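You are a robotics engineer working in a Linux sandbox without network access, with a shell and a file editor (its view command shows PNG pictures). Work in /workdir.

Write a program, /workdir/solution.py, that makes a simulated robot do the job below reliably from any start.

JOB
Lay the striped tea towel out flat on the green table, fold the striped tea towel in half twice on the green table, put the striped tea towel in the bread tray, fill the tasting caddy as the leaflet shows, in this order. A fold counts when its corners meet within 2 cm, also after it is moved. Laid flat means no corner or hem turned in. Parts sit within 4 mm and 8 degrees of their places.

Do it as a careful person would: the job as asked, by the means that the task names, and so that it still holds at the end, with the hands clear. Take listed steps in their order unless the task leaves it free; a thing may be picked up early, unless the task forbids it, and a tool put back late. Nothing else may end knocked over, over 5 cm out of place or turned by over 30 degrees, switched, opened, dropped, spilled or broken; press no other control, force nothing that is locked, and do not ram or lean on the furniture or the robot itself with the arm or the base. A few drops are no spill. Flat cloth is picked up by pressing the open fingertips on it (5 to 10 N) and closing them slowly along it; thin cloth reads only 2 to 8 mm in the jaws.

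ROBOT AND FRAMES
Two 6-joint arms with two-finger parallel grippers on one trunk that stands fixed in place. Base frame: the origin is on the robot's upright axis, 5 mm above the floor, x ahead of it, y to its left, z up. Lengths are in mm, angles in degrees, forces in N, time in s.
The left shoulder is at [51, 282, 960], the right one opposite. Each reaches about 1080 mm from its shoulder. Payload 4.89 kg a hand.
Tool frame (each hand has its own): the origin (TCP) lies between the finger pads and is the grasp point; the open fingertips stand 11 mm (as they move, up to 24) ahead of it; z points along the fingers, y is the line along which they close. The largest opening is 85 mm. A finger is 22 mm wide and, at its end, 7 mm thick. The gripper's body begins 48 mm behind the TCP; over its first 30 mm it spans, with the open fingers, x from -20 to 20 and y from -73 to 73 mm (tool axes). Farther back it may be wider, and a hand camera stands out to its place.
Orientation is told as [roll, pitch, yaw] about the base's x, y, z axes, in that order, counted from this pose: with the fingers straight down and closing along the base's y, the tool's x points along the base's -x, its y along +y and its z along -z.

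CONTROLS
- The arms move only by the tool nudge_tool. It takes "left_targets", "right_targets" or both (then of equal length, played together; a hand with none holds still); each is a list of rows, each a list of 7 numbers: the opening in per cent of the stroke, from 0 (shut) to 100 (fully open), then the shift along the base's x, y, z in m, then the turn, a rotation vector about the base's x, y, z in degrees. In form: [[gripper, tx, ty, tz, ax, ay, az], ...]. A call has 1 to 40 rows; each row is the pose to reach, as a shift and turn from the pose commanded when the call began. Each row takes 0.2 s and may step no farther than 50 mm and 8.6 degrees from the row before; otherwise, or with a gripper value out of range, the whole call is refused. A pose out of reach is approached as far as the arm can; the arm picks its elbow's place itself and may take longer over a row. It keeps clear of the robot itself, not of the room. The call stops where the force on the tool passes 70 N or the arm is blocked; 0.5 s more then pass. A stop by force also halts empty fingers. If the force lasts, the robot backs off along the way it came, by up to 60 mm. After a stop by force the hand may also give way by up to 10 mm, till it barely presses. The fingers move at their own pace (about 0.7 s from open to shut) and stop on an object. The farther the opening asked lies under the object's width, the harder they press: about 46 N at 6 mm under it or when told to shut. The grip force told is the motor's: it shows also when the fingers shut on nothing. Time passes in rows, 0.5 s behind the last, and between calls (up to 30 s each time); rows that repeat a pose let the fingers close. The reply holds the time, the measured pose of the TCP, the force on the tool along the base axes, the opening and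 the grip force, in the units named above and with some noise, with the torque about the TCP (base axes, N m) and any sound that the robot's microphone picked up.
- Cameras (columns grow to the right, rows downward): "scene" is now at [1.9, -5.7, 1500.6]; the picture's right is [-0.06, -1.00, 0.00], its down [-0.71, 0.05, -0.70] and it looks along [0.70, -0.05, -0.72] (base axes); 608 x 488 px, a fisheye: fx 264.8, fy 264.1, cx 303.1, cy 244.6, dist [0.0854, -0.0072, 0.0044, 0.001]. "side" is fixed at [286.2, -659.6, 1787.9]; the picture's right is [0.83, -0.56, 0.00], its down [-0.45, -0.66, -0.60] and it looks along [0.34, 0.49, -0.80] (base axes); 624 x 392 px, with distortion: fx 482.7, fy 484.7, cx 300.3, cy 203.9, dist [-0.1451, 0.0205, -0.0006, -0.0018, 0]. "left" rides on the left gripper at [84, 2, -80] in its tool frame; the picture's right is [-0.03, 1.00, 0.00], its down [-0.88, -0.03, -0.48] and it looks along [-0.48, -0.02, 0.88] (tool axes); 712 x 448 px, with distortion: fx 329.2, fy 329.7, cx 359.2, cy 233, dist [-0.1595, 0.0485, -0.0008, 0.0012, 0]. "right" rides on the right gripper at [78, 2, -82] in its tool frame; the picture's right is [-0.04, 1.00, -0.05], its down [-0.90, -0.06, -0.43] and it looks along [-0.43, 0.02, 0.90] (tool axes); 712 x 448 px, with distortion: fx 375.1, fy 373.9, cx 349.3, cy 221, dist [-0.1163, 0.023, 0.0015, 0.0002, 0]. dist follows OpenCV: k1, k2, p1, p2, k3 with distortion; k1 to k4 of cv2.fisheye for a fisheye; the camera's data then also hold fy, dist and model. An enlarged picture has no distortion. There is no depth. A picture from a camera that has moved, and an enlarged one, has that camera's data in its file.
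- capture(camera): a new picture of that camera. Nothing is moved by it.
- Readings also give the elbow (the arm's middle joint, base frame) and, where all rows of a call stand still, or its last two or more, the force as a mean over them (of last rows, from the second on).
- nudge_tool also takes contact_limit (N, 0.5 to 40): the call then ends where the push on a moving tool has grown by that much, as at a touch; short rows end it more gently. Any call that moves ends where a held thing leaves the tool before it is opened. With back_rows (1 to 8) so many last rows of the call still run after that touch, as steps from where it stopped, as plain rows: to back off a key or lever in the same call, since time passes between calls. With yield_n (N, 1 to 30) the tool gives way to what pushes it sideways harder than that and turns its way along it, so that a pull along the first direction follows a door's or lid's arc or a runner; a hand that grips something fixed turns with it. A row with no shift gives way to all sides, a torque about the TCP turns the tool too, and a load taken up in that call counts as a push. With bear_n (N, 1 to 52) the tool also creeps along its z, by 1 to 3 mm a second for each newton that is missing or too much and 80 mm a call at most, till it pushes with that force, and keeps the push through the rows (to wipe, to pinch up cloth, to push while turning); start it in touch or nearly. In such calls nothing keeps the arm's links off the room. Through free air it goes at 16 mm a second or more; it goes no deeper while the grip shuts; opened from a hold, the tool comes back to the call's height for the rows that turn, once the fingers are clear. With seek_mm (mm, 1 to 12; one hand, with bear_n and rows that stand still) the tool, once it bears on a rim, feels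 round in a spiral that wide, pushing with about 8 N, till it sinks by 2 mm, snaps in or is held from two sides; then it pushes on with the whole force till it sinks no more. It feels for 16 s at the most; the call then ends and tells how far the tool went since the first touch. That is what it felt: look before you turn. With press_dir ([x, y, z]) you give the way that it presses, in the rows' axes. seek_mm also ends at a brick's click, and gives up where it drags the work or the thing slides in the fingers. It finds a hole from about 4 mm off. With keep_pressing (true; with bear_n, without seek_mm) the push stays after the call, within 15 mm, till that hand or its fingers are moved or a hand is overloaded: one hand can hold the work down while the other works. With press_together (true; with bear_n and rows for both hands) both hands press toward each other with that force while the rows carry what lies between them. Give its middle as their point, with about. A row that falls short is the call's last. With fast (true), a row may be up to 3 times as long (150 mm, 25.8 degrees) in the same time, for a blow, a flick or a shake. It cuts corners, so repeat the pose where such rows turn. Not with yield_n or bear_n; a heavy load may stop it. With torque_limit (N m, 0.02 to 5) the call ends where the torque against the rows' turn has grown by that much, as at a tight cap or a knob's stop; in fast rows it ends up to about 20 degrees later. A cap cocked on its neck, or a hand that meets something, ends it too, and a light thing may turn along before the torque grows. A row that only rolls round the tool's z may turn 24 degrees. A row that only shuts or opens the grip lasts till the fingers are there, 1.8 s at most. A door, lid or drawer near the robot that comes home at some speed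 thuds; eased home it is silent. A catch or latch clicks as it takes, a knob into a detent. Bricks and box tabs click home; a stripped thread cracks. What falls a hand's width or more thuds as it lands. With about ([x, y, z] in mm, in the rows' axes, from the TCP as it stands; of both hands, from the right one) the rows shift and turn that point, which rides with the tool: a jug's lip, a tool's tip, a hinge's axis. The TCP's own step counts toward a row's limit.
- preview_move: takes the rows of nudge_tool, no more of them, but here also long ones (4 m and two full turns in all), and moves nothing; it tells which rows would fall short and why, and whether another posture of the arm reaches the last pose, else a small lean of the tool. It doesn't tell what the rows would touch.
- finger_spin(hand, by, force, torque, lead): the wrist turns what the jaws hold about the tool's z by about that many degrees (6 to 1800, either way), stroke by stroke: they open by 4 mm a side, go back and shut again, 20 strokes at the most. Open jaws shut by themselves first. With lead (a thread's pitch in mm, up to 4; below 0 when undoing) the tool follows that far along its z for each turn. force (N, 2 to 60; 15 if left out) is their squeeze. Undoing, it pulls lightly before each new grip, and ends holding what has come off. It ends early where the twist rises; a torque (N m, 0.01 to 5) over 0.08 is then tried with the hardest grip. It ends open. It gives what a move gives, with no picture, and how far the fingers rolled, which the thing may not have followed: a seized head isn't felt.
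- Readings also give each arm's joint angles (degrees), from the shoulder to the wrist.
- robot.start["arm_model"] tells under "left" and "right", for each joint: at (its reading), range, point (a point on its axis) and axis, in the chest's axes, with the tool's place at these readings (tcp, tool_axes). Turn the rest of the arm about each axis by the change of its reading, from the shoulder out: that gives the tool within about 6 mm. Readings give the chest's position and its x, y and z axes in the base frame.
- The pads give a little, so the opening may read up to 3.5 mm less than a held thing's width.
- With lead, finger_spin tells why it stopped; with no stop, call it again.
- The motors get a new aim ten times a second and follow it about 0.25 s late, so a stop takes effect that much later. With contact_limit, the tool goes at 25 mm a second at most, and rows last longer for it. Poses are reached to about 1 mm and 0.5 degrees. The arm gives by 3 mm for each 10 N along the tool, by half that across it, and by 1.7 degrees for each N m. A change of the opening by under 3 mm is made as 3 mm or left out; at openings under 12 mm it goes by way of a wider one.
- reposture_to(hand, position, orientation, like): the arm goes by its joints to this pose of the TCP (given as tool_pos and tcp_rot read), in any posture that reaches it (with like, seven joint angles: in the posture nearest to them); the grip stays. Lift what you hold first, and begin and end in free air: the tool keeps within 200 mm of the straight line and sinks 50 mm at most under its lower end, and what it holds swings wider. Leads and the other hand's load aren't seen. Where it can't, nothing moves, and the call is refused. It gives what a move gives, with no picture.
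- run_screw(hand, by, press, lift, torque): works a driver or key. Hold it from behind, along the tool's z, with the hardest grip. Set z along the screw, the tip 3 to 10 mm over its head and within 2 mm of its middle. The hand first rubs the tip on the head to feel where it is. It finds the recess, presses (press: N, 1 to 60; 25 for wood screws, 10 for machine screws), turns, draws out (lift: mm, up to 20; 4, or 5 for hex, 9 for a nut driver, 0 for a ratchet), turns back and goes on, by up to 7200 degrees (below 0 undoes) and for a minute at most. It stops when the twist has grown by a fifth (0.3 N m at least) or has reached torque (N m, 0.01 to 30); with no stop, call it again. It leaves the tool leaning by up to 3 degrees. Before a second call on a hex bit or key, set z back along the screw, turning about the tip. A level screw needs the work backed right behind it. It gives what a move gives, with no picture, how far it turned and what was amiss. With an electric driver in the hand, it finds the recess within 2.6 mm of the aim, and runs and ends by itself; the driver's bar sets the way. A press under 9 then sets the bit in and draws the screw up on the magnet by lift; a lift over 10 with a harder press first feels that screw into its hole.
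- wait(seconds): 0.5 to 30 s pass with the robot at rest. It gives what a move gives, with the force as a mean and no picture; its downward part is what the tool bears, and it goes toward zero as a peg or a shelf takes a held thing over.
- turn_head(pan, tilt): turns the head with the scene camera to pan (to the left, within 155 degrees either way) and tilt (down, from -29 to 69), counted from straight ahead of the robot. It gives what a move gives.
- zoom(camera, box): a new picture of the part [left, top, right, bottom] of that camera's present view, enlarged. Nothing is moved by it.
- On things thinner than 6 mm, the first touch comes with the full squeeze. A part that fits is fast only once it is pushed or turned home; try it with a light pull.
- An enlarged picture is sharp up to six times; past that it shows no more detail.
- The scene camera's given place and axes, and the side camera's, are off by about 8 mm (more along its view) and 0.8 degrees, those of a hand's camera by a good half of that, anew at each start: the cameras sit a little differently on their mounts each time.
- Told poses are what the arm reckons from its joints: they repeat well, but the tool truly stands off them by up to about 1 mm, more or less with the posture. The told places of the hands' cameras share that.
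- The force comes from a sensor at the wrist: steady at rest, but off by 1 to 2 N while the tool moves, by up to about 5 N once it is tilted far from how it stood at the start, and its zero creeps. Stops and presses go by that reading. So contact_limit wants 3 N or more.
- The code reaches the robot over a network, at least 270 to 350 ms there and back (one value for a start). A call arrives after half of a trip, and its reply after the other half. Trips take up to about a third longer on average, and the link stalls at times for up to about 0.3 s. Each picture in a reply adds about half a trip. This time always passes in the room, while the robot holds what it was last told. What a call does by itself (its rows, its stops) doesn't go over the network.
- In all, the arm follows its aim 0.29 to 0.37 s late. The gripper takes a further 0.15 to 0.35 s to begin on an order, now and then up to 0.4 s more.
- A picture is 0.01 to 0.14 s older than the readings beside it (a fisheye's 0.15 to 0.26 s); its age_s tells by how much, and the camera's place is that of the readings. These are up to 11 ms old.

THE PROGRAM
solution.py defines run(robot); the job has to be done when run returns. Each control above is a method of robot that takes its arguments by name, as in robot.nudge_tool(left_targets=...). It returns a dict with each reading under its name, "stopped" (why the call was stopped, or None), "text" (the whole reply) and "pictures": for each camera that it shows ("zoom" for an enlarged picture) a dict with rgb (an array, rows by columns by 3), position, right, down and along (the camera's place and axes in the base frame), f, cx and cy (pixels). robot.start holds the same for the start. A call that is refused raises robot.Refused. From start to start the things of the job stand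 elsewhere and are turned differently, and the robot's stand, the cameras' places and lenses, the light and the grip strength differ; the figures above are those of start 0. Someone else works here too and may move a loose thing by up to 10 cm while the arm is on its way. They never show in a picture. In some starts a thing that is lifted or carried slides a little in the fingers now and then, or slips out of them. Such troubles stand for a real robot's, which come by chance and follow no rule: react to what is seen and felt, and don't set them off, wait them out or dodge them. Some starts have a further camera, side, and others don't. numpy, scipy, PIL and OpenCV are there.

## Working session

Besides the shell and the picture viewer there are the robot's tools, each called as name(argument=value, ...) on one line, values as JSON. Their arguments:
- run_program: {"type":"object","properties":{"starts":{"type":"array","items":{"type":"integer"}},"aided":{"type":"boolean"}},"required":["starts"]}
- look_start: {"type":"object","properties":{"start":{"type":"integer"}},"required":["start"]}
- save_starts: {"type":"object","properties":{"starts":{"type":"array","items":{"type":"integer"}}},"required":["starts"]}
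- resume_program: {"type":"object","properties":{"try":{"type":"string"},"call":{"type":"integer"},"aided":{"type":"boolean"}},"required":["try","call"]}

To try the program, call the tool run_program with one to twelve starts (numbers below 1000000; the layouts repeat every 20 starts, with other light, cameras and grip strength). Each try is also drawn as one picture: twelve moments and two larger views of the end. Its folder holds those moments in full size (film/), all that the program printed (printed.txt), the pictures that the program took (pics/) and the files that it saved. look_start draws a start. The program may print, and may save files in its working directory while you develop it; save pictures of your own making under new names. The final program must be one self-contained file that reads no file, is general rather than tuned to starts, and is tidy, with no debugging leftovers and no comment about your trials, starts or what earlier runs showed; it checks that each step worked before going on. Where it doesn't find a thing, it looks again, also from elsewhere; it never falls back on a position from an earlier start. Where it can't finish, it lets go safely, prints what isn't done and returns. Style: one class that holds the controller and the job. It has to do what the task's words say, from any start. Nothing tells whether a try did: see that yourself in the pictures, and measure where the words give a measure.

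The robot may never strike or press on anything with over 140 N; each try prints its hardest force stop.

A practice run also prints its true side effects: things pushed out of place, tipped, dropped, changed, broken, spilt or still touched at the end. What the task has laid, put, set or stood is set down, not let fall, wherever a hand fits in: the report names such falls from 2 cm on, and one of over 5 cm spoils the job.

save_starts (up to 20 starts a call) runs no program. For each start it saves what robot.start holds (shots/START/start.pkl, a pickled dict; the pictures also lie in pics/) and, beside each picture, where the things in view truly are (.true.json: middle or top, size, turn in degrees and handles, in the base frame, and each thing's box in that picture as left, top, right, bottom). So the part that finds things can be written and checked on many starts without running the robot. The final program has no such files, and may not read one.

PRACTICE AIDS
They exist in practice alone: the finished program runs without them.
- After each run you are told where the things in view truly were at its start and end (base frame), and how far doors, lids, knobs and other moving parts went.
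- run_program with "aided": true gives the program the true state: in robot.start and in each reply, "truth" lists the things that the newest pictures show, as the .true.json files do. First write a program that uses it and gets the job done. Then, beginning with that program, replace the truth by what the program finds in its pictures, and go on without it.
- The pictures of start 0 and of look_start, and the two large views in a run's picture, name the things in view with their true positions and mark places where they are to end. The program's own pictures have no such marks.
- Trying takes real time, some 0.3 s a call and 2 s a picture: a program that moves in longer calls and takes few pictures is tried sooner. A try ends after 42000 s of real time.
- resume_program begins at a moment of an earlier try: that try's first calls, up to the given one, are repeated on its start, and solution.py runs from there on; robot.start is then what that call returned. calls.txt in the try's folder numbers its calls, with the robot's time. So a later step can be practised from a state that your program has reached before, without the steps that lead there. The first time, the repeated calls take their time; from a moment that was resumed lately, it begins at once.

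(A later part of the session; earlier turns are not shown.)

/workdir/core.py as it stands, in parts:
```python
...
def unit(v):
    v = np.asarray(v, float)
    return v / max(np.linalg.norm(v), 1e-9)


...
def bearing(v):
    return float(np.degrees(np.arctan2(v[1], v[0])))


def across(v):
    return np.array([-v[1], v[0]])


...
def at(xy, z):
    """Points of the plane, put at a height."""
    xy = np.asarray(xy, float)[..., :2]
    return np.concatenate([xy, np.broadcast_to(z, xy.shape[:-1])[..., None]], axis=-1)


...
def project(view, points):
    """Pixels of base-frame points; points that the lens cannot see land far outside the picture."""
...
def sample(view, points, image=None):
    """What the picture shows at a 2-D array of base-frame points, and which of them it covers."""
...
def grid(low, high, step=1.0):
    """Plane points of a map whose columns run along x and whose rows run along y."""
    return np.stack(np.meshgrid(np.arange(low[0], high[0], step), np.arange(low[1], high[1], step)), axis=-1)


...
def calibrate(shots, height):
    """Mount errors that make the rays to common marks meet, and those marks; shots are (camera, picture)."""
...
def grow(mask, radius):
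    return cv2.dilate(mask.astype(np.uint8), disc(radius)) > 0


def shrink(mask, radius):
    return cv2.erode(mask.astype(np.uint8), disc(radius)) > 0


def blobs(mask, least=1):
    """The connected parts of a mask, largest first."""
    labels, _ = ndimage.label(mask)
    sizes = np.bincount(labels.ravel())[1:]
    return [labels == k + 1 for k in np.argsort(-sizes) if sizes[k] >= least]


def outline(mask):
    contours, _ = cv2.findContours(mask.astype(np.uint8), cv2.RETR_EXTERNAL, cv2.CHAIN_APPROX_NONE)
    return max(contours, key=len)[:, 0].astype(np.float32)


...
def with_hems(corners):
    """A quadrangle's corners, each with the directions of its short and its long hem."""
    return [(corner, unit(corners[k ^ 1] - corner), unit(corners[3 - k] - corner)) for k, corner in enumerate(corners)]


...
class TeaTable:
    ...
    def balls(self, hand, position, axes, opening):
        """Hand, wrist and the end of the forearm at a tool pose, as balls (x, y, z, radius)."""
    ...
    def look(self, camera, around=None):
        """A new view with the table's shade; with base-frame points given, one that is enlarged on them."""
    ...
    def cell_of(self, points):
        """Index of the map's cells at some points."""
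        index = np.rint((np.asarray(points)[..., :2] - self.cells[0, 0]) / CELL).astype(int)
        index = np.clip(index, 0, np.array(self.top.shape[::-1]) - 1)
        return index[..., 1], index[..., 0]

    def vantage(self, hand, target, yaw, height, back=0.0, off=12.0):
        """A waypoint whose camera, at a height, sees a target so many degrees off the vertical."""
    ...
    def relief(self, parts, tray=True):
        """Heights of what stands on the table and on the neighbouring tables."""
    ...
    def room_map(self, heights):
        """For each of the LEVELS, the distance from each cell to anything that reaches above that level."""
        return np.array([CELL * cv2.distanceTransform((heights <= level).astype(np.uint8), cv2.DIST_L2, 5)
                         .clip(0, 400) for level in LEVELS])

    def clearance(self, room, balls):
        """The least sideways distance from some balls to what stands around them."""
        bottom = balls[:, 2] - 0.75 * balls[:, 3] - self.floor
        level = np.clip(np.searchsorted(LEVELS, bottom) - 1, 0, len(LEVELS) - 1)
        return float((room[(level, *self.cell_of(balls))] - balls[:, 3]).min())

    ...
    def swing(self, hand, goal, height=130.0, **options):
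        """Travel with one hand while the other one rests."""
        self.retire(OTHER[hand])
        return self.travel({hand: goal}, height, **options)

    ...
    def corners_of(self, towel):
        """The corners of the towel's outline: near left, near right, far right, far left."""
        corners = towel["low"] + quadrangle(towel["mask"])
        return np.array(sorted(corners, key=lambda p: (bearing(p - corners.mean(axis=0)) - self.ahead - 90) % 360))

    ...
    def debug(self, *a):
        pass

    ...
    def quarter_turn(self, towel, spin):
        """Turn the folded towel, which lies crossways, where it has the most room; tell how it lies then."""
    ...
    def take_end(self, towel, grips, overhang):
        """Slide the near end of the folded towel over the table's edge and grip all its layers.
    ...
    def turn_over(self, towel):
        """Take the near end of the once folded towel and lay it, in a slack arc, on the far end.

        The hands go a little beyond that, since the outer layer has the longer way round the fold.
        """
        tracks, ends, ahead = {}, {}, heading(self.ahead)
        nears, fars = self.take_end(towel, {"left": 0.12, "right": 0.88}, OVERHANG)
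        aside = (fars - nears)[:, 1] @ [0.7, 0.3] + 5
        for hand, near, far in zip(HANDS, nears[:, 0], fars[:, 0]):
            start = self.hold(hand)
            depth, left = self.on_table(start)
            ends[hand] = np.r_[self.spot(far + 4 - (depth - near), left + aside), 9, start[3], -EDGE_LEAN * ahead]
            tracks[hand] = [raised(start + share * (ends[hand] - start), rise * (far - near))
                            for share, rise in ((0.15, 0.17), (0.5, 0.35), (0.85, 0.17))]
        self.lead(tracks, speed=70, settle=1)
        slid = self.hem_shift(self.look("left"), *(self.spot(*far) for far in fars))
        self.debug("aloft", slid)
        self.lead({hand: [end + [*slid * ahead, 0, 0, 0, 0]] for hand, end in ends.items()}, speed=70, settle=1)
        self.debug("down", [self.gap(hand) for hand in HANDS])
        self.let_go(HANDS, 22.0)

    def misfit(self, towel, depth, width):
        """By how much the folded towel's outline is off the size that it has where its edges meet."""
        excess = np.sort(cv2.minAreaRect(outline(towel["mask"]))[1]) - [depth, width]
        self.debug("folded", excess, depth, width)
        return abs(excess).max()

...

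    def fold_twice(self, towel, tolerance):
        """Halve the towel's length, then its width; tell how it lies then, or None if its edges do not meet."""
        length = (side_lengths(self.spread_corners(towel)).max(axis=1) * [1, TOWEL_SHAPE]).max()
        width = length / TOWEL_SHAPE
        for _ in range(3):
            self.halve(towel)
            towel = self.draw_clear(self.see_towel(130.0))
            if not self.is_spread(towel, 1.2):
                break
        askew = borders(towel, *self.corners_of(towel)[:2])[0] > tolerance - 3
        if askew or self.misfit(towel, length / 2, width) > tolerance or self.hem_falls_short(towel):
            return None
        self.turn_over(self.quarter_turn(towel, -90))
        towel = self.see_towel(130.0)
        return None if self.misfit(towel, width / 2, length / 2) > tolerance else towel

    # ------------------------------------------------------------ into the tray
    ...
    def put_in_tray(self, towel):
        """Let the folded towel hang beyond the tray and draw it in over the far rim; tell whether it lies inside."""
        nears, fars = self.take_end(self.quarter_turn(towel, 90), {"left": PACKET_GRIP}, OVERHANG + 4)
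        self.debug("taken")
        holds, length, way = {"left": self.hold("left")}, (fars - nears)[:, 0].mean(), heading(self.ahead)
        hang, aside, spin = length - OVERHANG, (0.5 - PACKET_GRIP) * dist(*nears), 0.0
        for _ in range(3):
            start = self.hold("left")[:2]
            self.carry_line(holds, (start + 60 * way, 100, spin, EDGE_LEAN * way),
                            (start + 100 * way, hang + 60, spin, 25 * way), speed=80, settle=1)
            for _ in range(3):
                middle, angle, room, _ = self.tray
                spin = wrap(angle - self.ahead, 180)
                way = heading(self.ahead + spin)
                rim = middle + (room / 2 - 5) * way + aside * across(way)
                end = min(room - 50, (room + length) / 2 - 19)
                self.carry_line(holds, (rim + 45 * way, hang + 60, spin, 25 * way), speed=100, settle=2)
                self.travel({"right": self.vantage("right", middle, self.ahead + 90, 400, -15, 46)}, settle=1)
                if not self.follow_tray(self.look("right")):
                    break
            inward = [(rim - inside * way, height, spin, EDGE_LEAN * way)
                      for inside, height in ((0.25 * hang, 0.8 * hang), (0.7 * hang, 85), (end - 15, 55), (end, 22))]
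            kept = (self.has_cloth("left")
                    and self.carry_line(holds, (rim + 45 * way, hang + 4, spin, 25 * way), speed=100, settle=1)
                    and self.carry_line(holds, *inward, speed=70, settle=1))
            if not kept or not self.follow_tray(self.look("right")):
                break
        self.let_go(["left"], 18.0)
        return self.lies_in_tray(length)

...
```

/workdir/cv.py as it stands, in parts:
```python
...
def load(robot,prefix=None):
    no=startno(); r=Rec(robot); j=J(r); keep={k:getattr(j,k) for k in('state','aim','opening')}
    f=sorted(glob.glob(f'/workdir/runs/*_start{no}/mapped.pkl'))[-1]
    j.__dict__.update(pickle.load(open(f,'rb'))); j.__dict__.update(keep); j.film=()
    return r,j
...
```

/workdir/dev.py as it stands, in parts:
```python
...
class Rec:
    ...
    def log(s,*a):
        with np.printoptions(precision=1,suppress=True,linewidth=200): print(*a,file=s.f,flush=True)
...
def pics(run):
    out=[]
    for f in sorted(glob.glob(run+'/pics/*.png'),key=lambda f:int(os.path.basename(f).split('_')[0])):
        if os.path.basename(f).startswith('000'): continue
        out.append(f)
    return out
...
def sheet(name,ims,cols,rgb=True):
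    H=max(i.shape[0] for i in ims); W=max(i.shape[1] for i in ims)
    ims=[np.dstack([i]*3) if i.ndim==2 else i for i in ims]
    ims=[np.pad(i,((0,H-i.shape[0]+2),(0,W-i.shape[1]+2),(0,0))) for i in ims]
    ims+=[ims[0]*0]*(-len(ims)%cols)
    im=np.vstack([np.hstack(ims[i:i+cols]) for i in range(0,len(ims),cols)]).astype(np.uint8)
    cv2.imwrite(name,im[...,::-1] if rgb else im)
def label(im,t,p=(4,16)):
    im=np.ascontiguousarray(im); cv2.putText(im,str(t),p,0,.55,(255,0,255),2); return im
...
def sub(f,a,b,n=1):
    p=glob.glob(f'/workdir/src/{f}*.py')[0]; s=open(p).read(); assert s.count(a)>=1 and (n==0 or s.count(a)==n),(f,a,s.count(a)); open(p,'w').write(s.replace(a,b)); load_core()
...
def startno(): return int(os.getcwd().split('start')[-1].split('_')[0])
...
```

View /workdir/v/a.png

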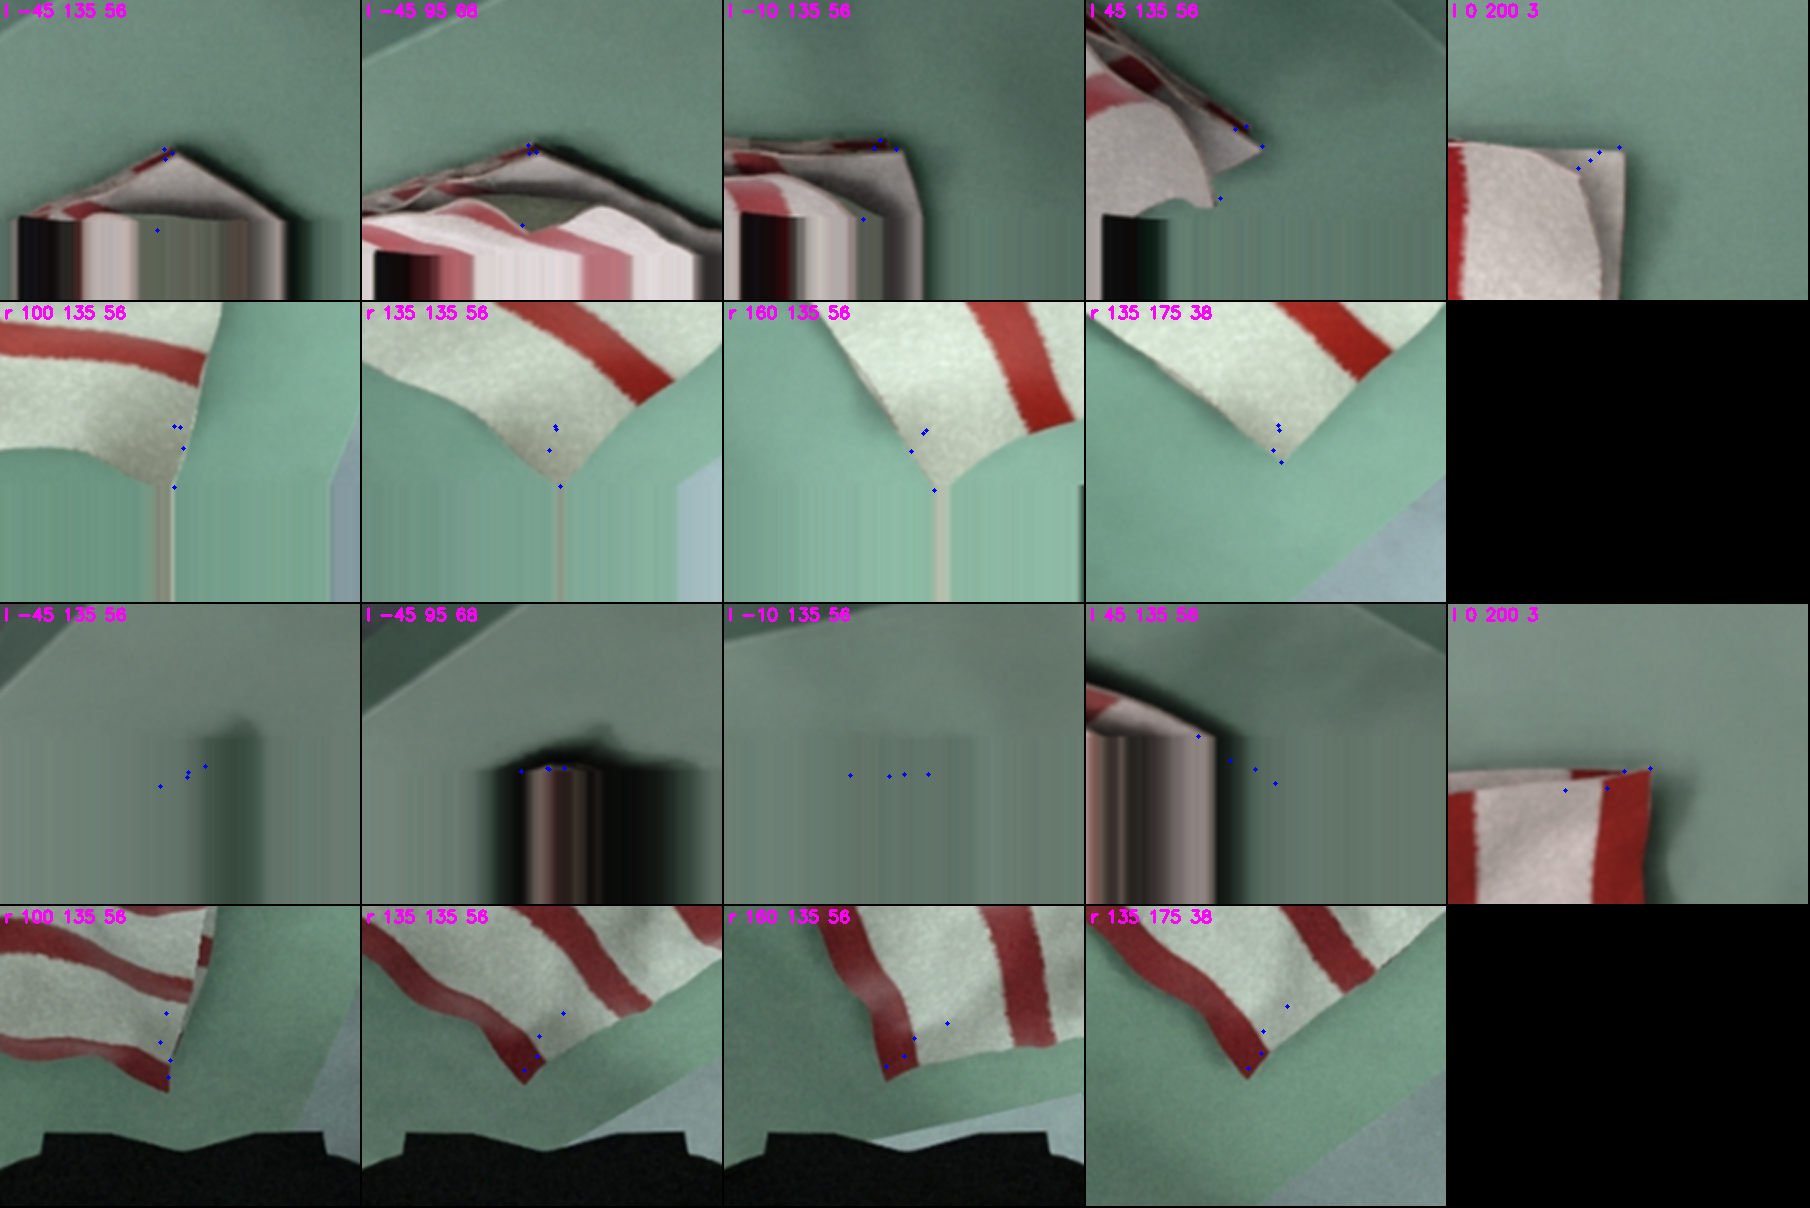

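```bash
cd /workdir && for r in runs/090_* runs/087_*; do echo "$r $(stat -c '%w' $r | cut -c12-19) firstpic $(stat -c '%w' $r/pics/$(ls $r/pics | sort -n | sed -n 12p) | cut -c12-19) end $(stat -c '%w' $r/film.png | cut -c12-19) $(tail -n1 $r/calls.txt)"; done; grep -n "def vantage" -A22 src/n_survey.py; grep -n "def swing" -A14 src/*.py;  grep -n "def bare_cells" -A16 src/*.py; grep -n "def is_table" -A8 src/*.py; grep -n "def shades" -A8 src/*.py; grep -n "def is_red" -A4 src/*.py; grep -n "def tinted" -A14 src/*.py
```

```text
runs/090_start161 06:34:19 firstpic 06:34:25 end 07:19:01 450 1224.8 s nudge_tool
runs/090_start162 06:35:09 firstpic 06:35:18 end 07:47:07 524 1504.4 s nudge_tool
runs/090_start163 06:35:08 firstpic 06:35:17 end 07:24:49 357 997.4 s nudge_tool
runs/090_start164 06:34:19 firstpic 06:34:26 end 07:23:41 474 1281.4 s nudge_tool
runs/090_start165 06:35:06 firstpic 06:35:15 end 07:21:04 442 1133.7 s nudge_tool
runs/090_start166 06:34:47 firstpic 06:34:54 end 07:43:21 519 1480.8 s nudge_tool
runs/090_start167 06:35:08 firstpic 06:35:18 end 07:18:24 441 1125.4 s nudge_tool
runs/090_start168 06:34:20 firstpic 06:34:27 end 07:22:10 406 1111.0 s nudge_tool
runs/090_start169 06:34:21 firstpic 06:34:28 end 07:18:09 398 1065.4 s nudge_tool
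runs/090_start170 06:35:09 firstpic 06:35:18 end 07:14:18 432 1067.5 s nudge_tool
runs/090_start171 06:34:20 firstpic 06:34:27 end 07:13:43 361 952.1 s nudge_tool
runs/090_start177 06:34:21 firstpic 06:34:28 end 07:12:56 369 976.0 s nudge_tool
runs/087_start146 22:22:41 firstpic 22:22:49 end 23:03:23 427 1095.7 s nudge_tool
runs/087_start150 22:22:40 firstpic 22:22:48 end 22:57:26 390 989.4 s nudge_tool
runs/087_start151 22:22:23 firstpic 22:22:29 end 22:56:59 372 961.7 s nudge_tool
runs/087_start152 22:22:24 firstpic 22:22:30 end 23:01:03 405 1059.2 s nudge_tool
runs/087_start153 22:22:25 firstpic 22:22:31 end 22:56:36 344 891.7 s nudge_tool
runs/087_start154 22:22:02 firstpic 22:22:07 end 22:56:35 370 937.4 s nudge_tool
runs/087_start155 22:22:03 firstpic 22:22:09 end 23:10:23 406 1103.8 s nudge_tool
runs/087_start156 22:22:00 firstpic 22:22:06 end 23:23:57 468 1322.2 s nudge_tool
runs/087_start157 22:22:41 firstpic 22:22:49 end 00:35:22 1348 3660.5 s nudge_tool
runs/087_start158 22:21:43 firstpic 22:21:48 end 23:01:48 400 1048.1 s nudge_tool
runs/087_start159 22:22:02 firstpic 22:22:07 end 23:07:24 454 1197.2 s nudge_tool
runs/087_start160 22:22:00 firstpic 22:22:06 end 23:33:30 561 1591.9 s nudge_tool
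41:    def vantage(self, hand, target, yaw, height, back=0.0, off=12.0):
42-        """A waypoint whose camera, at a height, sees a target so many degrees off the vertical."""
43-        while True:
44-            axes = attitude(yaw, -back, yaw)
45-            camera = at(target - height * np.tan(np.radians(off)) * heading(yaw), self.floor + height)
46-            position = camera - axes @ self.arm[hand]["camera"] + 12 * UP
47-            if self.slack(hand, position, axes) > 8:
48-                return position, axes, 85.0
49-            if abs(wrap(yaw - self.outward(hand, target))) < 50 and back > -20:
50-                back, off = back - 3, off + 2
51-            else:
52-                target = target - 10 * heading(self.outward(hand, target))
53-
54-    def survey(self):
55-        """Find the table, calibrate the hands' cameras over it and map what stands on it."""
56-        self.travel({hand: self.rest(hand) for hand in HANDS})
57-        for pan, tilt in ((0, 42), (8, 36), (-8, 48)):
58-            self.robot.turn_head(pan=pan, tilt=tilt)
59-            if self.find_table(self.look("scene", at([(520, 700), (520, -640), (1300, 0)], self.floor))):
60-                break
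61-        else:
62-            raise Trouble("the green table was not found")
63-        side = self.breadth / 2
src/p_parts.py:50:    def swing(self, hand, goal, height=130.0, **options):
src/p_parts.py-51-        """Travel with one hand while the other one rests."""
src/p_parts.py-52-        self.retire(OTHER[hand])
src/p_parts.py-53-        return self.travel({hand: goal}, height, **options)
src/p_parts.py-54-
src/p_parts.py-55-    def take_part(self, part, goal, foot, extra):
src/p_parts.py-56-        """Find a part anew and grip it; tell the hand and its axes for setting it down, or None."""
src/p_parts.py-57-        if not any(self.spot_part(part, self.look_at(part["place"], *side, 5, 12))
src/p_parts.py-58-                   for side in ((0, 270), (50, 340), (-50, 380))):
src/p_parts.py-59-            self.parts = self.others(part)
src/p_parts.py-60-            return None
src/p_parts.py-61-        opening = 36 * self.scale + 14
src/p_parts.py-62-        hand, axes, end_axes = self.plan_carry(part, goal, foot, extra)
src/p_parts.py-63-        if (self.swing(hand, self.part_grip(part, part["foot"], axes, opening, 42), settle=1)
src/p_parts.py-64-                and self.centre(part, self.look(hand))
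src/n_survey.py:83:    def bare_cells(self, views, points, height=0.0, margin=0.0):
src/n_survey.py-84-        """Where any of the views sees the bare table, and where any of them sees at all; glaring white is not table."""
src/n_survey.py-85-        bare, covered = np.zeros((2, *points.shape[:2]), bool)
src/n_survey.py-86-        for view in views:
src/n_survey.py-87-            image, seen = sample(view, at(points, self.floor + height), cv2.GaussianBlur(view["rgb"], (0, 0), 0.7))
src/n_survey.py-88-            bare |= seen & is_table(shades(image) - view["table"] + margin) & (image[..., 0] < 246)
src/n_survey.py-89-            covered |= seen
src/n_survey.py-90-        return bare, covered
src/n_survey.py-91-
src/n_survey.py-92-    def map_table(self, views):
src/n_survey.py-93-        """Fix the table's edges, the leaflet, the tray, the caddy and the parts from calibrated views."""
src/n_survey.py-94-        over = [view for view in views if self.on_table(view["origin"])[0] > 70]
src/n_survey.py-95-        bare = blobs(grow(shrink(self.bare_cells(over, self.cells, margin=0.025)[0] & grow(self.top, 32), 3), 3))[0]
src/n_survey.py-96-        depth, left = self.on_table(self.cells[bare]).T
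src/n_survey.py-97-        strips = np.arange(left.min() + 30, left.max() - 30, 20)
src/n_survey.py-98-        front = [self.spot(depth[abs(left - s) < 10].min(), s) for s in strips]
src/n_survey.py-99-        dx, dy, *point = cv2.fitLine(np.float32(front), cv2.DIST_L1, 0, 0.01, 0.001)[:, 0].astype(float)
src/c_things.py:65:def is_table(tint):
src/c_things.py-66-    """Which pixels show the table top, lit or in shadow; a tint is a shade less the table's."""
src/c_things.py-67-    return (tint[..., 1] < 0.1) & (tint[..., 2] < 0.15) & (tint[..., 0] > -1.5)
src/c_things.py-68-
src/c_things.py-69-
src/c_things.py-70-def part_colours(tint):
src/c_things.py-71-    """For each kind of part, where a tint is that of its top; the caddy's wood is darker and duller than the lids."""
src/c_things.py-72-    angle, strength = hue(tint)
src/c_things.py-73-    vivid = tint[..., 0] + tint[..., 1] + 0.5 * np.maximum(strength, 0.55) > 0.55
src/c_things.py:51:def shades(rgb):
src/c_things.py-52-    """Log lightness (of green), redness and blueness; a limit on the saturation makes cameras more alike."""
src/c_things.py-53-    rgb = np.asarray(rgb, np.float32)
src/c_things.py-54-    log = np.log(np.maximum(rgb, 0.2 * rgb.max(axis=-1, keepdims=True)) + 8)
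src/c_things.py-55-    return np.stack([log[..., 1], log[..., 0] - log[..., 1], log[..., 2] - log[..., 1]], axis=-1)
src/c_things.py-56-
src/c_things.py-57-
src/c_things.py-58-def table_shade(rgb):
src/c_things.py-59-    """The shade of the table among some pixels: the least red one that is common."""
src/c_things.py:145:def is_red(tint):
src/c_things.py-146-    angle, strength = hue(tint)
src/c_things.py-147-    return (strength > 0.4) & (angle > -55) & (angle < 45)
src/c_things.py-148-
src/c_things.py-149-
src/n_survey.py:4:    def tinted(self, view):
src/n_survey.py-5-        """Add the table's shade, as this picture renders it, to a view."""
src/n_survey.py-6-        image, seen = sample(view, at(self.cells[::3, ::3], self.floor))
src/n_survey.py-7-        seen &= self.top[::3, ::3] & (image.max(axis=-1) > 45)
src/n_survey.py-8-        return {**view, "table": table_shade(image[seen] if seen.sum() > 20 else view["rgb"])}
src/n_survey.py-9-
src/n_survey.py-10-    def find_table(self, view):
src/n_survey.py-11-        """The green top as a mask over the map's cells, and its near edge, from a view of all of it."""
src/n_survey.py-12-        image, seen = sample(view, at(self.cells, self.floor))
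src/n_survey.py-13-        image = cv2.GaussianBlur(image, (0, 0), 1.5)
src/n_survey.py-14-        shade = shades(image)
src/n_survey.py-15-        seen = shrink(seen, 4) & (shade[..., 2] < np.median(shade[seen][:, 2]) + 0.05)
src/n_survey.py-16-        tint = shade - table_shade(image[seen])
src/n_survey.py-17-        pieces = blobs(shrink(seen & (np.hypot(tint[..., 1], tint[..., 2]) < 0.065) & (tint[..., 0] > -0.35), 3), 9000)
src/n_survey.py-18-        if not pieces:
```

```bash
cd /workdir && cat > e94.py <<'E'
from dev import *
sub('s_fold','''    def fold_twice(self, towel, tolerance):
''','''    def corner_gap(self, corner, hem, side):
        """How far apart, at least, the top and the bottom layer stand at a corner of the folded towel.

        Two views from behind the corner graze the top layer's tip, and a low one from before it the bottom layer's.
        """
        out, room, grazing = -unit(hem + side), self.room_map(self.relief(self.parts)), []
        strip = corner + grid((-70, -35), (80, 35)) @ [out, across(out)]
        for hand, way, height, off in (("right", out, 190, 30), ("right", out, 120, 62), ("left", -out, 80, 69)):
            goal = self.vantage(hand, corner, bearing(way), height, min(40 - off, 0), off)
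            if self.clearance(room, self.balls(hand, *goal)) < 8 or not self.swing(hand, goal, settle=2):
                return 0.0
            view = self.look(hand)
            image, seen = sample(view, at(strip, self.floor), cv2.GaussianBlur(np.float32(view["rgb"]) + 8, (0, 0), 0.8))
            as_table = image[..., 1] * np.exp(view["table"][1])
            cloth = seen & shrink(self.top, 2)[self.cell_of(strip)] & (image[..., 0] > 1.08 * as_table + 4)
            pieces = blobs(grow(shrink(cloth, 1), 1), 600)
            if not pieces:
                return 0.0
            reach = np.argwhere(pieces[0])[:, 1].max() - 69.5
            camera = view["origin"] - at(corner, self.floor)
            grazing.append((reach, (reach - camera[:2] @ out) / camera[2]))
            self.debug("graze", grazing[-1], view, image, pieces[0])
        reaches, slopes = np.transpose(grazing)
        height, top = np.polyfit(slopes[:2], reaches[:2], 1)
        self.debug("gap", height, top, reaches[2] - slopes[2])
        return np.hypot(height - 2, max(top - (reaches[2] - slopes[2]), 0))

    def fold_twice(self, towel, tolerance):
''')
sub('s_fold','''        return None if self.misfit(towel, width / 2, length / 2) > tolerance else towel
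''','''        if self.misfit(towel, width / 2, length / 2) > tolerance:
            return None
        towel = self.quarter_turn(towel, 90)
        return None if self.corner_gap(*with_hems(self.corners_of(towel))[0]) > tolerance + 7 else towel
''')
sub('s_fold','self.take_end(self.quarter_turn(towel, 90), {','self.take_end(towel, {')
E
python3 e94.py && grep -n "^def blobs" -A8 core.py && grep -n "^def shrink" -A3 core.py && cat > cv2_.py <<'E'
import sys; sys.path.insert(0,"/workdir")
from cv import *
def run(robot):
    r,j=load(robot); j.parts=[]
    d=pickle.load(open(sorted(glob.glob(f'/workdir/runs/*_start{startno()}/close_a.pkl'))[-1],'rb'))
    got=[]; old=j.debug
    def dbg(name,*a):
        if name=='graze': got.append(a)
        old(name,*a)
    j.debug=dbg
    H=with_hems(d['corners'])
    r.log('GAP',j.corner_gap(*H[0]),j.C())
    r.log('GAP near right',j.corner_gap(*H[1]))
    pickle.dump((got,H,j.floor,j.C()),open('graze.pkl','wb'))
E
cp cv2_.py solution.py; cat > gz.py <<'E'
from core import *
from dev import *
ims=[]
for f in sys.argv[1:]:
    got,H,floor,C=pickle.load(open(f,'rb'))
    for k,(g,v,im,m) in enumerate(got):
        c=project(v,at(H[k//3][0],floor+5)).astype(int)
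        ims.append(label(cv2.resize(cv2.getRectSubPix(v['rgb'],(150,130),tuple(map(float,c))),None,fx=2,fy=2,interpolation=cv2.INTER_CUBIC),np.round(g,1)))
    for g,v,im,m in got:
        im=cv2.resize((255*((im-8).clip(0,255)/255)**.7).astype(np.uint8),None,fx=2,fy=2)
        for p in outline(m).astype(int): im[2*p[1],2*p[0]]=(255,255,0)
        ims.append(im)
sheet('v/a.png',ims,6)
E
```

```text
243:def blobs(mask, least=1):
244-    """The connected parts of a mask, largest first."""
245-    labels, _ = ndimage.label(mask)
246-    sizes = np.bincount(labels.ravel())[1:]
247-    return [labels == k + 1 for k in np.argsort(-sizes) if sizes[k] >= least]
248-
249-
250-def outline(mask):
251-    contours, _ = cv2.findContours(mask.astype(np.uint8), cv2.RETR_EXTERNAL, cv2.CHAIN_APPROX_NONE)
239:def shrink(mask, radius):
240-    return cv2.erode(mask.astype(np.uint8), disc(radius)) > 0
241-
242-
```

resume_program(try="090_start168", call=293, aided=true)

```text
start 168: the program ran to its end; ended at 899 s after 18 calls; force stops 0; side effects: none; picture: runs/094_start168/film.png
truly, at the start (base frame, mm): striped tea towel middle [746.0, 143.0, 756.0], its own corners [[779.0, 180.0, 735.0], [713.0, 240.0, 735.0], [708.0, 189.0, 735.0], [730.0, 151.0, 801.0]], 19% lying open; green table top [865.0, 149.0, 734.0], turned -84.0 degrees; bread tray top [839.0, 434.0, 739.0], turned -80.0 degrees; strawberry jam jar middle [763.0, -53.0, 757.0], turned -166.0 degrees; spoon pot middle [836.0, -3.0, 760.0], turned 158.0 degrees; marmalade jar middle [692.0, -131.0, 757.0], turned -141.0 degrees; spoon pot middle [991.0, -39.0, 760.0], turned -170.0 degrees; blueberry jam jar middle [670.0, -247.0, 757.0], turned -155.0 degrees; spoon pot middle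 [977.0, -155.0, 760.0], turned -150.0 degrees; plain mini bagel middle [710.0, -378.0, 746.0], turned -93.0 degrees; tasting caddy middle [843.0, -178.0, 746.0], turned -72.0 degrees; cocoa mini bagel middle [799.0, -381.0, 746.0], turned -64.0 degrees; green tea mini bagel middle [701.0, -490.0, 746.0], turned 94.0 degrees
truly, at the end (base frame, mm): striped tea towel middle [728.0, 100.0, 742.0], its own corners [[621.0, 168.0, 744.0], [628.0, 144.0, 736.0], [627.0, 156.0, 739.0], [622.0, 161.0, 742.0]], 26% lying open; green table top [865.0, 149.0, 734.0], turned -84.0 degrees; bread tray top [839.0, 434.0, 739.0], turned -80.0 degrees; strawberry jam jar middle [730.0, -203.0, 757.0], turned -176.0 degrees; spoon pot middle [733.0, -273.0, 760.0], turned 142.0 degrees; marmalade jar middle [692.0, -131.0, 757.0], turned -141.0 degrees; spoon pot middle [648.0, -183.0, 760.0], turned -170.0 degrees; blueberry jam jar middle [670.0, -247.0, 757.0], turned -155.0 degrees; spoon pot middle [977.0, -155.0, 760.0], turned -150.0 degrees; tasting caddy middle [843.0, -178.0, 746.0], turned -72.0 degrees; plain mini bagel middle [710.0, -378.0, 746.0], turned -93.0 degrees; green tea mini bagel middle [701.0, -490.0, 746.0], turned 94.0 degrees; collar middle [708.0, -589.0, 743.0], turned -141.0 degrees; cocoa mini bagel middle [799.0, -381.0, 746.0], turned -64.0 degrees
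```

```bash
cd /workdir; d=$(ls -d runs/*_start168 | tail -1); cut -c1-200 $d/log.txt; cat $d/printed.txt; python3 gz.py $d/graze.pkl
```

```text
#3 nudge_tool t=855.3 real=6 L[17] [480.4, 529.5, 1070.7] [0, 0, 0] F[0.6, -0.1, 1.0] g85.3 
#4 nudge_tool t=859.0 real=9 R[13] [642.9, 139.5, 854.7] [0, 0, 142] F[0.1, 0.3, 0.2] g85.3 
#5 capture t=None real=10 right pic0 TRUE [[621, 168, 744], [628, 144, 736], [627, 156, 739], [622, 161, 742]] open 0.26 top 769.0
DBG graze [[11.5, 0.6], 'view', 'arr', 'arr']
#6 nudge_tool t=862.5 real=12 R[9] [714.9, 83.6, 819.3] [0, -22, 142] F[-0.9, 0.3, 0.3] g85.3 
#7 capture t=None real=13 right pic1 TRUE [[621, 168, 744], [628, 144, 736], [627, 156, 739], [622, 161, 742]] open 0.26 top 769.0
DBG graze [[33.5, 1.94], 'view', 'arr', 'arr']
#8 nudge_tool t=869.5 real=19 R[27] [479.8, -529.9, 1070.1] [0, 0, 0] F[-0.4, 0.3, 0.1] g85.3 
#9 nudge_tool t=873.3 real=22 L[14] [551.8, 220.0, 788.0] [0, -29, -38] F[1.4, -0.5, 0.6] g85.3 
#10 capture t=None real=23 left pic2 TRUE [[621, 168, 744], [628, 144, 736], [627, 156, 739], [622, 161, 742]] open 0.26 top 769.0
DBG graze [[-20.5, -2.64], 'view', 'arr', 'arr']
DBG gap [16.45, 1.63, -17.86]
GAP 24.264672700840052 [[621. 168. 744.]
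 [628. 144. 736.]
 [627. 156. 739.]
 [622. 161. 742.]]
#11 nudge_tool t=877.4 real=26 L[12] [480.0, 529.4, 1070.1] [0, 0, 0] F[0.1, 0.0, 0.7] g85.3 
#12 nudge_tool t=883.5 real=31 R[25] [658.1, 49.9, 854.4] [0, 0, -130] F[-0.3, 0.6, 0.0] g85.3 
#13 capture t=None real=32 right pic3 TRUE [[621, 168, 744], [628, 144, 736], [627, 156, 739], [622, 161, 742]] open 0.26 top 769.0
DBG graze [[14.5, 0.61], 'view', 'arr', 'arr']
#14 nudge_tool t=886.9 real=34 R[9] [685.3, 95.3, 818.8] [0, -22, -130] F[-1.4, -0.2, -0.2] g85.3 
#15 capture t=None real=35 right pic4 TRUE [[621, 168, 744], [628, 144, 736], [627, 156, 739], [622, 161, 742]] open 0.26 top 769.0
DBG graze [[64.5, 1.87], 'view', 'arr', 'arr']
#16 nudge_tool t=893.5 real=39 R[24] [479.9, -529.8, 1070.2] [0, 0, 0] F[-0.4, 1.0, 0.1] g85.3 
#17 nudge_tool t=898.7 real=43 L[21] [574.9, -37.6, 787.3] [0, -29, 50] F[-2.4, 2.0, 1.9] g85.3 
#18 capture t=None real=44 left pic5 TRUE [[621, 168, 744], [628, 144, 736], [627, 156, 739], [622, 161, 742]] open 0.26 top 769.0
DBG graze [[-18.5, -2.62], 'view', 'arr', 'arr']
DBG gap [39.7, -9.84, -15.88]
GAP near right 38.17688068889599
```

View /workdir/v/a.png

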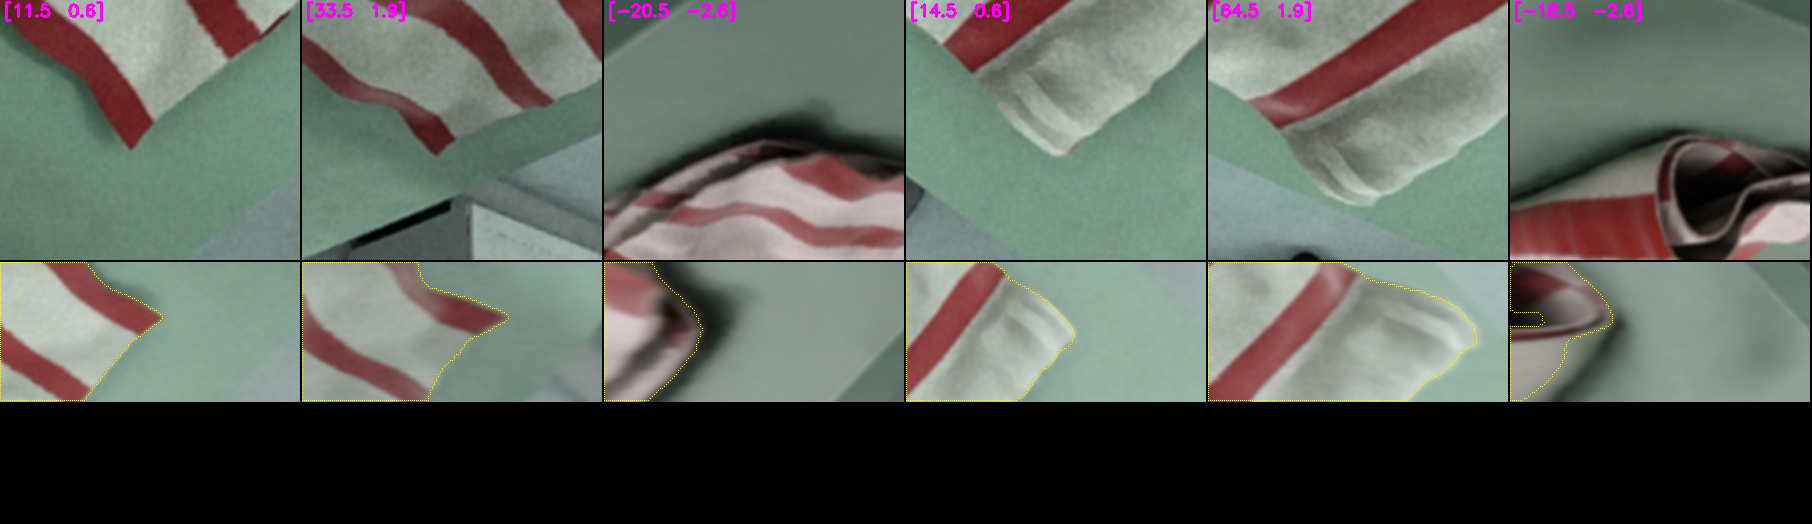

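```bash
cd /workdir && cat > t120.py <<'E'
from core import *
from dev import *
np.set_printoptions(precision=1,suppress=True,linewidth=200)
def tip(v,corner,out,floor):
    strip=corner+grid((-70,-60),(80,60),.5)@[out,across(out)]
    image,seen=sample(v,at(strip,floor),cv2.GaussianBlur(np.float32(v['rgb'])+8,(0,0),.6))
    ex=image[...,0]/(image[...,1]*np.exp(v['table'][1]))
    m=blobs(grow(shrink(seen&(ex>THR),1),1),600)[0]; P=np.argwhere(m); P=P[P[:,1]>=P[:,1].max()-1]
    return at(strip[P[:,0],P[:,1]].mean(0),floor)
for run,g,k,THR in(('093_start168','094_start168',0,1.7),('092_start167',None,1,1.12)):
    d=pickle.load(open(f'runs/{run}/close_a.pkl','rb')); c,h,s=with_hems(d['corners'])[0]; out=-unit(h+s)
    V=d['views'][5:]+([a[1] for a in pickle.load(open(f'runs/{g}/graze.pkl','rb'))[0][:2]]+[d['views'][4]] if g else [])
    A=np.zeros((3,3)); b=np.zeros(3); T=[]
    for v in V:
        t=tip(v,c,out,d['floor']); T.append(t); u=unit(t-v['origin']); M=np.eye(3)-np.outer(u,u); A+=M; b+=M@t
        print('px off true',project(v,t)-project(v,d['C'][k]),project(v,t))
    X=np.linalg.solve(A,b); print(run,X,d['C'][k],[ (project(v,t)-project(v,X)).round(1).tolist() for v,t in zip(V,T)])
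    m=pickle.load(open(f'runs/090_{run[4:]}/mapped.pkl','rb')); print(m['mount'],m['floor'])
E
python3 t120.py; sed -n 54,82p src/n_survey.py; cat src/b_calib.py
```

```text
px off true [-0.9  6. ] [351.1 388.8]
px off true [0.  5.8] [349.2 385.1]
px off true [0.6 6.2] [349.8 383.3]
px off true [-0.4  3.8] [346.6 278. ]
px off true [-0.4  2.8] [346.4 232.2]
px off true [ 48.3 -18.5] [397.3 265.7]
px off true [-1.7  1.9] [335.6 212.1]
093_start168 [620.2 161.2 747.9] [621. 168. 744.] [[-4.5, 6.7], [-8.1, 4.3], [-9.0, 2.2], [-8.5, 4.6], [-8.6, 4.6], [41.1, -20.6], [11.0, 3.1]]
{'left': array([ 2.5,  1.2,  6.8,  0.1,  0. , -0. ]), 'right': array([  3.1,   0.3, -21.8,   0.2,  -0.3,  -0.2]), 'scene': array([0., 0., 0., 0., 0., 0.])} 734.0
px off true [-0.8 -1.3] [340.7 446.5]
px off true [ 0.6 -0.7] [353.8 446.7]
px off true [ 0.8 -2.8] [360.  446.6]
px off true [ 0.7 -2.1] [343.7 314.3]
092_start167 [663.4 -42.9 753.6] [663. -42. 754.] [[-0.0, 0.3], [0.2, 1.1], [-0.3, -1.2], [0.4, -0.2]]
{'left': array([ 5.9,  4.8, -5.4,  0.4,  0.2, -0.3]), 'right': array([ 0.4,  2.7, -4.8, -0.1,  0.2,  0.3]), 'scene': array([0., 0., 0., 0., 0., 0.])} 731.0
    def survey(self):
        """Find the table, calibrate the hands' cameras over it and map what stands on it."""
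        self.travel({hand: self.rest(hand) for hand in HANDS})
        for pan, tilt in ((0, 42), (8, 36), (-8, 48)):
            self.robot.turn_head(pan=pan, tilt=tilt)
            if self.find_table(self.look("scene", at([(520, 700), (520, -640), (1300, 0)], self.floor))):
                break
        else:
            raise Trouble("the green table was not found")
        side = self.breadth / 2
        tour = [((200, 150, 0, 400, 5), (200, 150 - side, 0, 400, 5)),
                ((270, 60, -90, 380, 5), (270, 100 - side, 90, 360, 0)),
                ((300, 180, -45, 300, -10), (130, 160 - side, 20, 300, 0)),
                ((280, side - 190, 70, 400, 5), (280, 170 - side, -80, 360, 0)),
                ((370, 170, 0, 340, 8), (390, 160 - side, 0, 320, 8)),
                ((270, side - 180, -90, 400, 8), (270, 260 - side, 80, 360, 5))]
        shots, stances = [], []
        for stop in tour:
            self.travel({hand: self.vantage(hand, self.spot(depth, left), self.ahead + yaw, height, back)
                         for hand, (depth, left, yaw, height, back) in zip(HANDS, stop)}, settle=2)
            shots += [(hand, self.robot.capture(camera=hand)["pictures"][hand]) for hand in HANDS]
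            stances += [self.stance()] * 2
        mounts, marks = calibrate(shots, self.floor)
        if len(marks) < 50:
            raise Trouble("the cameras show too little to be calibrated")
        self.mount.update(mounts)
        self.floor = np.percentile(marks[:, 2], 4) - 0.5
        self.map_table([self.tinted(self.unmasked(*shot, stance)) for shot, stance in zip(shots, stances)])



def meet(origin_a, rays_a, origin_b, rays_b):
    """Where pairs of rays pass closest, and by how much they miss each other."""
    normal = np.cross(rays_a, rays_b)
    size = np.maximum(np.linalg.norm(normal, axis=-1, keepdims=True), 1e-6)
    between = origin_b - origin_a
    miss = np.sum(between * normal / size, axis=-1, keepdims=True)
    along = np.sum(np.cross(between, rays_b) * normal, axis=-1, keepdims=True) / size ** 2
    return origin_a + along * rays_a + miss * normal / size / 2, miss[..., 0]


def on_plane(view, pixels, height):
    directions = rays(view, pixels)
    return (view["origin"] + directions * (height - view["origin"][2]) / directions[:, 2:])[:, :2]


def landmarks(view, height):
    """Pixels and descriptors of marks in a picture, taken from above so that all views of them agree."""
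    middle = on_plane(view, view["centre"], height)[0]
    low, step = middle - 380, 0.7
    image, seen = sample(view, at(grid(low, middle + 380, step), height))
    grey = cv2.cvtColor(image, cv2.COLOR_RGB2GRAY)
    sift = cv2.SIFT_create(2500, contrastThreshold=0.008)
    keys = {key.pt: key for key in sift.detect(grey, cv2.erode(seen.astype(np.uint8), np.ones((15, 15))))}
    keys, descriptors = sift.compute(grey, [cv2.KeyPoint(*k.pt, k.size, 0, k.response, k.octave) for k in keys.values()])
    return project(view, at(low + step * np.array([key.pt for key in keys]), height)), descriptors


def calibrate(shots, height):
    """Mount errors that make the rays to common marks meet, and those marks; shots are (camera, picture)."""
    cameras = sorted({camera for camera, _ in shots})
    views = [make_view(picture) for _, picture in shots]
    marks = [landmarks(view, height) for view in views]
    pairs = []
    for a, b in itertools.combinations(range(len(shots)), 2):
        found = [(m.queryIdx, m.trainIdx) for m, n in cv2.BFMatcher().knnMatch(marks[a][1], marks[b][1], k=2)
                 if m.distance < 0.75 * n.distance]
        if len(found) >= 5:
            ray_a, ray_b = (rays(views[i], marks[i][0][np.array(found)[:, k]]) for k, i in enumerate((a, b)))
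            points, miss = meet(views[a]["origin"], ray_a, views[b]["origin"], ray_b)
            good = (abs(miss) < 25) & (abs(points[:, 2] - height) < 150)
            pairs.append((a, ray_a[good] @ views[a]["axes"].T, b, ray_b[good] @ views[b]["axes"].T))

    def crossings(errors):
        moved = [make_view(picture, errors.reshape(-1, 6)[cameras.index(camera)]) for camera, picture in shots]
        met = [meet(moved[a]["origin"], ray_a @ moved[a]["axes"], moved[b]["origin"], ray_b @ moved[b]["axes"])
               for a, ray_a, b, ray_b in pairs]
        return np.concatenate([m[0] for m in met]), np.concatenate([m[1] for m in met])

    spread = np.tile([5.0, 5.0, 7.0, 0.6, 0.6, 0.6], len(cameras))
    errors = np.zeros(len(spread))
    for scale in (5.0, 1.0, 0.4):
        errors = optimize.least_squares(lambda e: np.r_[crossings(e)[1], 0.4 * e / spread], errors,
                                        loss="cauchy", f_scale=scale, x_scale=spread).x
    points, miss = crossings(errors)
    return dict(zip(cameras, errors.reshape(-1, 6))), points[abs(miss) < 0.7]
/workdir/t120.py:7: RuntimeWarning: invalid value encountered in divide
  ex=image[...,0]/(image[...,1]*np.exp(v['table'][1]))
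```

```bash
cd /workdir && cat rp.py; grep -n "self.floor =" core.py; grep -n "self.floor +=" core.py; cat > t121.py <<'E'
from rp import *
import core
np.set_printoptions(precision=1,suppress=True,linewidth=200)
for run in sys.argv[1:]:
    fs=[f for f in pics('runs/'+run) if 'zoom' not in f and 'scene' not in f][:12]
    shots=[('left' if 'left' in os.path.basename(f) else 'right',pic(f)) for f in fs]
    m=pickle.load(open(f'runs/{run}/mapped.pkl','rb'))
    mounts,marks=calibrate(shots,750.)
    print(run,m['floor'],np.percentile(marks[:,2],[2,4,10,20])-.5,len(marks),mounts,m['mount'],flush=True)
E
(timeout 100 python3 t121.py 090_start168 > a.out 2>&1 & timeout 100 python3 t121.py 090_start167 > b.out 2>&1; wait); cat a.out b.out
```

```text
"""offline replay of a run's survey from its pictures"""
from dj import *
class Replay:
    class Refused(Exception): pass
    truth=None; n=0
    def __init__(s,run):
        s.no=int(run.split('start')[1]); s.run=run
        f=f'/workdir/shots/{s.no}/start.pkl'
        s.start=pickle.load(open(f,'rb'))
        s.files=pics('/workdir/runs/'+run); s.k=0; s.t0=time.time()
        T=[t for f in glob.glob(f'/workdir/shots/{s.no}/pics/*.true.json') for t in json.load(open(f))['things']]
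        s.things=T; s.table=([t for t in T if t['name']=='green table']+[{'top':[0,0,t['top'][2]-5]} for t in T if t['name']=='bread tray' and 'top' in t])[0]
    def log(s,*a): pass
    def turn_head(s,**k): return {}
    def seek(s,n): s.k=[int(os.path.basename(f).split('_')[0]) for f in s.files].index(n)
    def capture(s,camera):
        f=s.files[s.k]; s.k+=1; assert camera in f,(camera,f); return {'pictures':{camera:pic(f)}}
    def zoom(s,**k): return s.capture('zoom')
    def nudge_tool(s,**kw):
        j=s.j; out={'stopped':None,'text':''}
        for h in HANDS:
            if h+'_targets' in kw:
                r=np.array(kw[h+'_targets'][-1]); out[h+'_tool_pos']=j.aim[h][0]+r[1:4]*1000
                out[h+'_tcp_rot']=Rotation.from_matrix(turn(r[4:])@j.aim[h][1]@FINGERS_DOWN).as_euler('xyz',degrees=True); out[h+'_finger_gap']=r[0]*.85
        return out
class P(TeaTable):
    def touch_edge(s,bare):
        t=s.robot.table
        if 'yaw' in t: s.ahead=wrap(t['yaw']+90,180); s.edge=np.array(t['top'][:2])-300*heading(s.ahead)
    def touch_table(s,bare): s.seen_floor=s.floor; s.floor=s.robot.table['top'][2]
    def view(s,n):
        s.robot.seek(n); f=s.robot.files[s.robot.k]; h='left' if 'left' in os.path.basename(f) else 'right'; p=pic(f)
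        st=s.robot.start; c=st['pictures'][h]; R0=Rotation.from_euler('xyz',st[h+'_tcp_rot'],degrees=True).as_matrix()@FINGERS_DOWN
        A=lambda c:np.array([c['right'],c['down'],c['along']]).T
        R=A(p)@A(c).T@R0; pos=np.array(p['position'])-R@R0.T@(np.array(c['position'])-st[h+'_tool_pos'])
        stance={h:(pos,R,85.),OTHER[h]:s.rest(OTHER[h])}
        return s.tinted(s.unmasked(h,p,stance))
def replay(run,cls=P):
    r=Replay(run); j=cls(r); r.j=j; return j
def surveyed(run,fresh=False):
    j=replay(run); f=f'/workdir/runs/{run}/survey.pkl'
    if fresh or not os.path.exists(f):
        keep={}
        j.map_table=lambda v:(keep.update(views=v,pre={k:x for k,x in j.__dict__.items() if k!='robot' and not callable(x)}))
        j.survey(); del j.map_table; pickle.dump(keep,open(f,'wb'))
    d=pickle.load(open(f,'rb')); j.__dict__.update(d['pre']); return j,d['views']
684:        self.floor = 750.0
947:        self.floor = np.percentile(marks[:, 2], 4) - 0.5
1061:            self.floor = self.pose("left")[0][2] - tip_reach(0) + 0.05 * (self.force("left")[2] - idle)
090_start168 734.0 [731.2 734.8 739.4 746.6] 1124 {'left': array([ 2.5,  1.2,  6.8,  0.1,  0. , -0. ]), 'right': array([  3.1,   0.3, -21.8,   0.2,  -0.3,  -0.2])} {'left': array([ 2.5,  1.2,  6.8,  0.1,  0. , -0. ]), 'right': array([  3.1,   0.3, -21.8,   0.2,  -0.3,  -0.2]), 'scene': array([0., 0., 0., 0., 0., 0.])}
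090_start167 731.0 [726.3 729.8 736.7 743.1] 1562 {'left': array([ 5.9,  4.8, -5.4,  0.4,  0.2, -0.3]), 'right': array([ 0.4,  2.7, -4.8, -0.1,  0.2,  0.3])} {'left': array([ 5.9,  4.8, -5.4,  0.4,  0.2, -0.3]), 'right': array([ 0.4,  2.7, -4.8, -0.1,  0.2,  0.3]), 'scene': array([0., 0., 0., 0., 0., 0.])}
```

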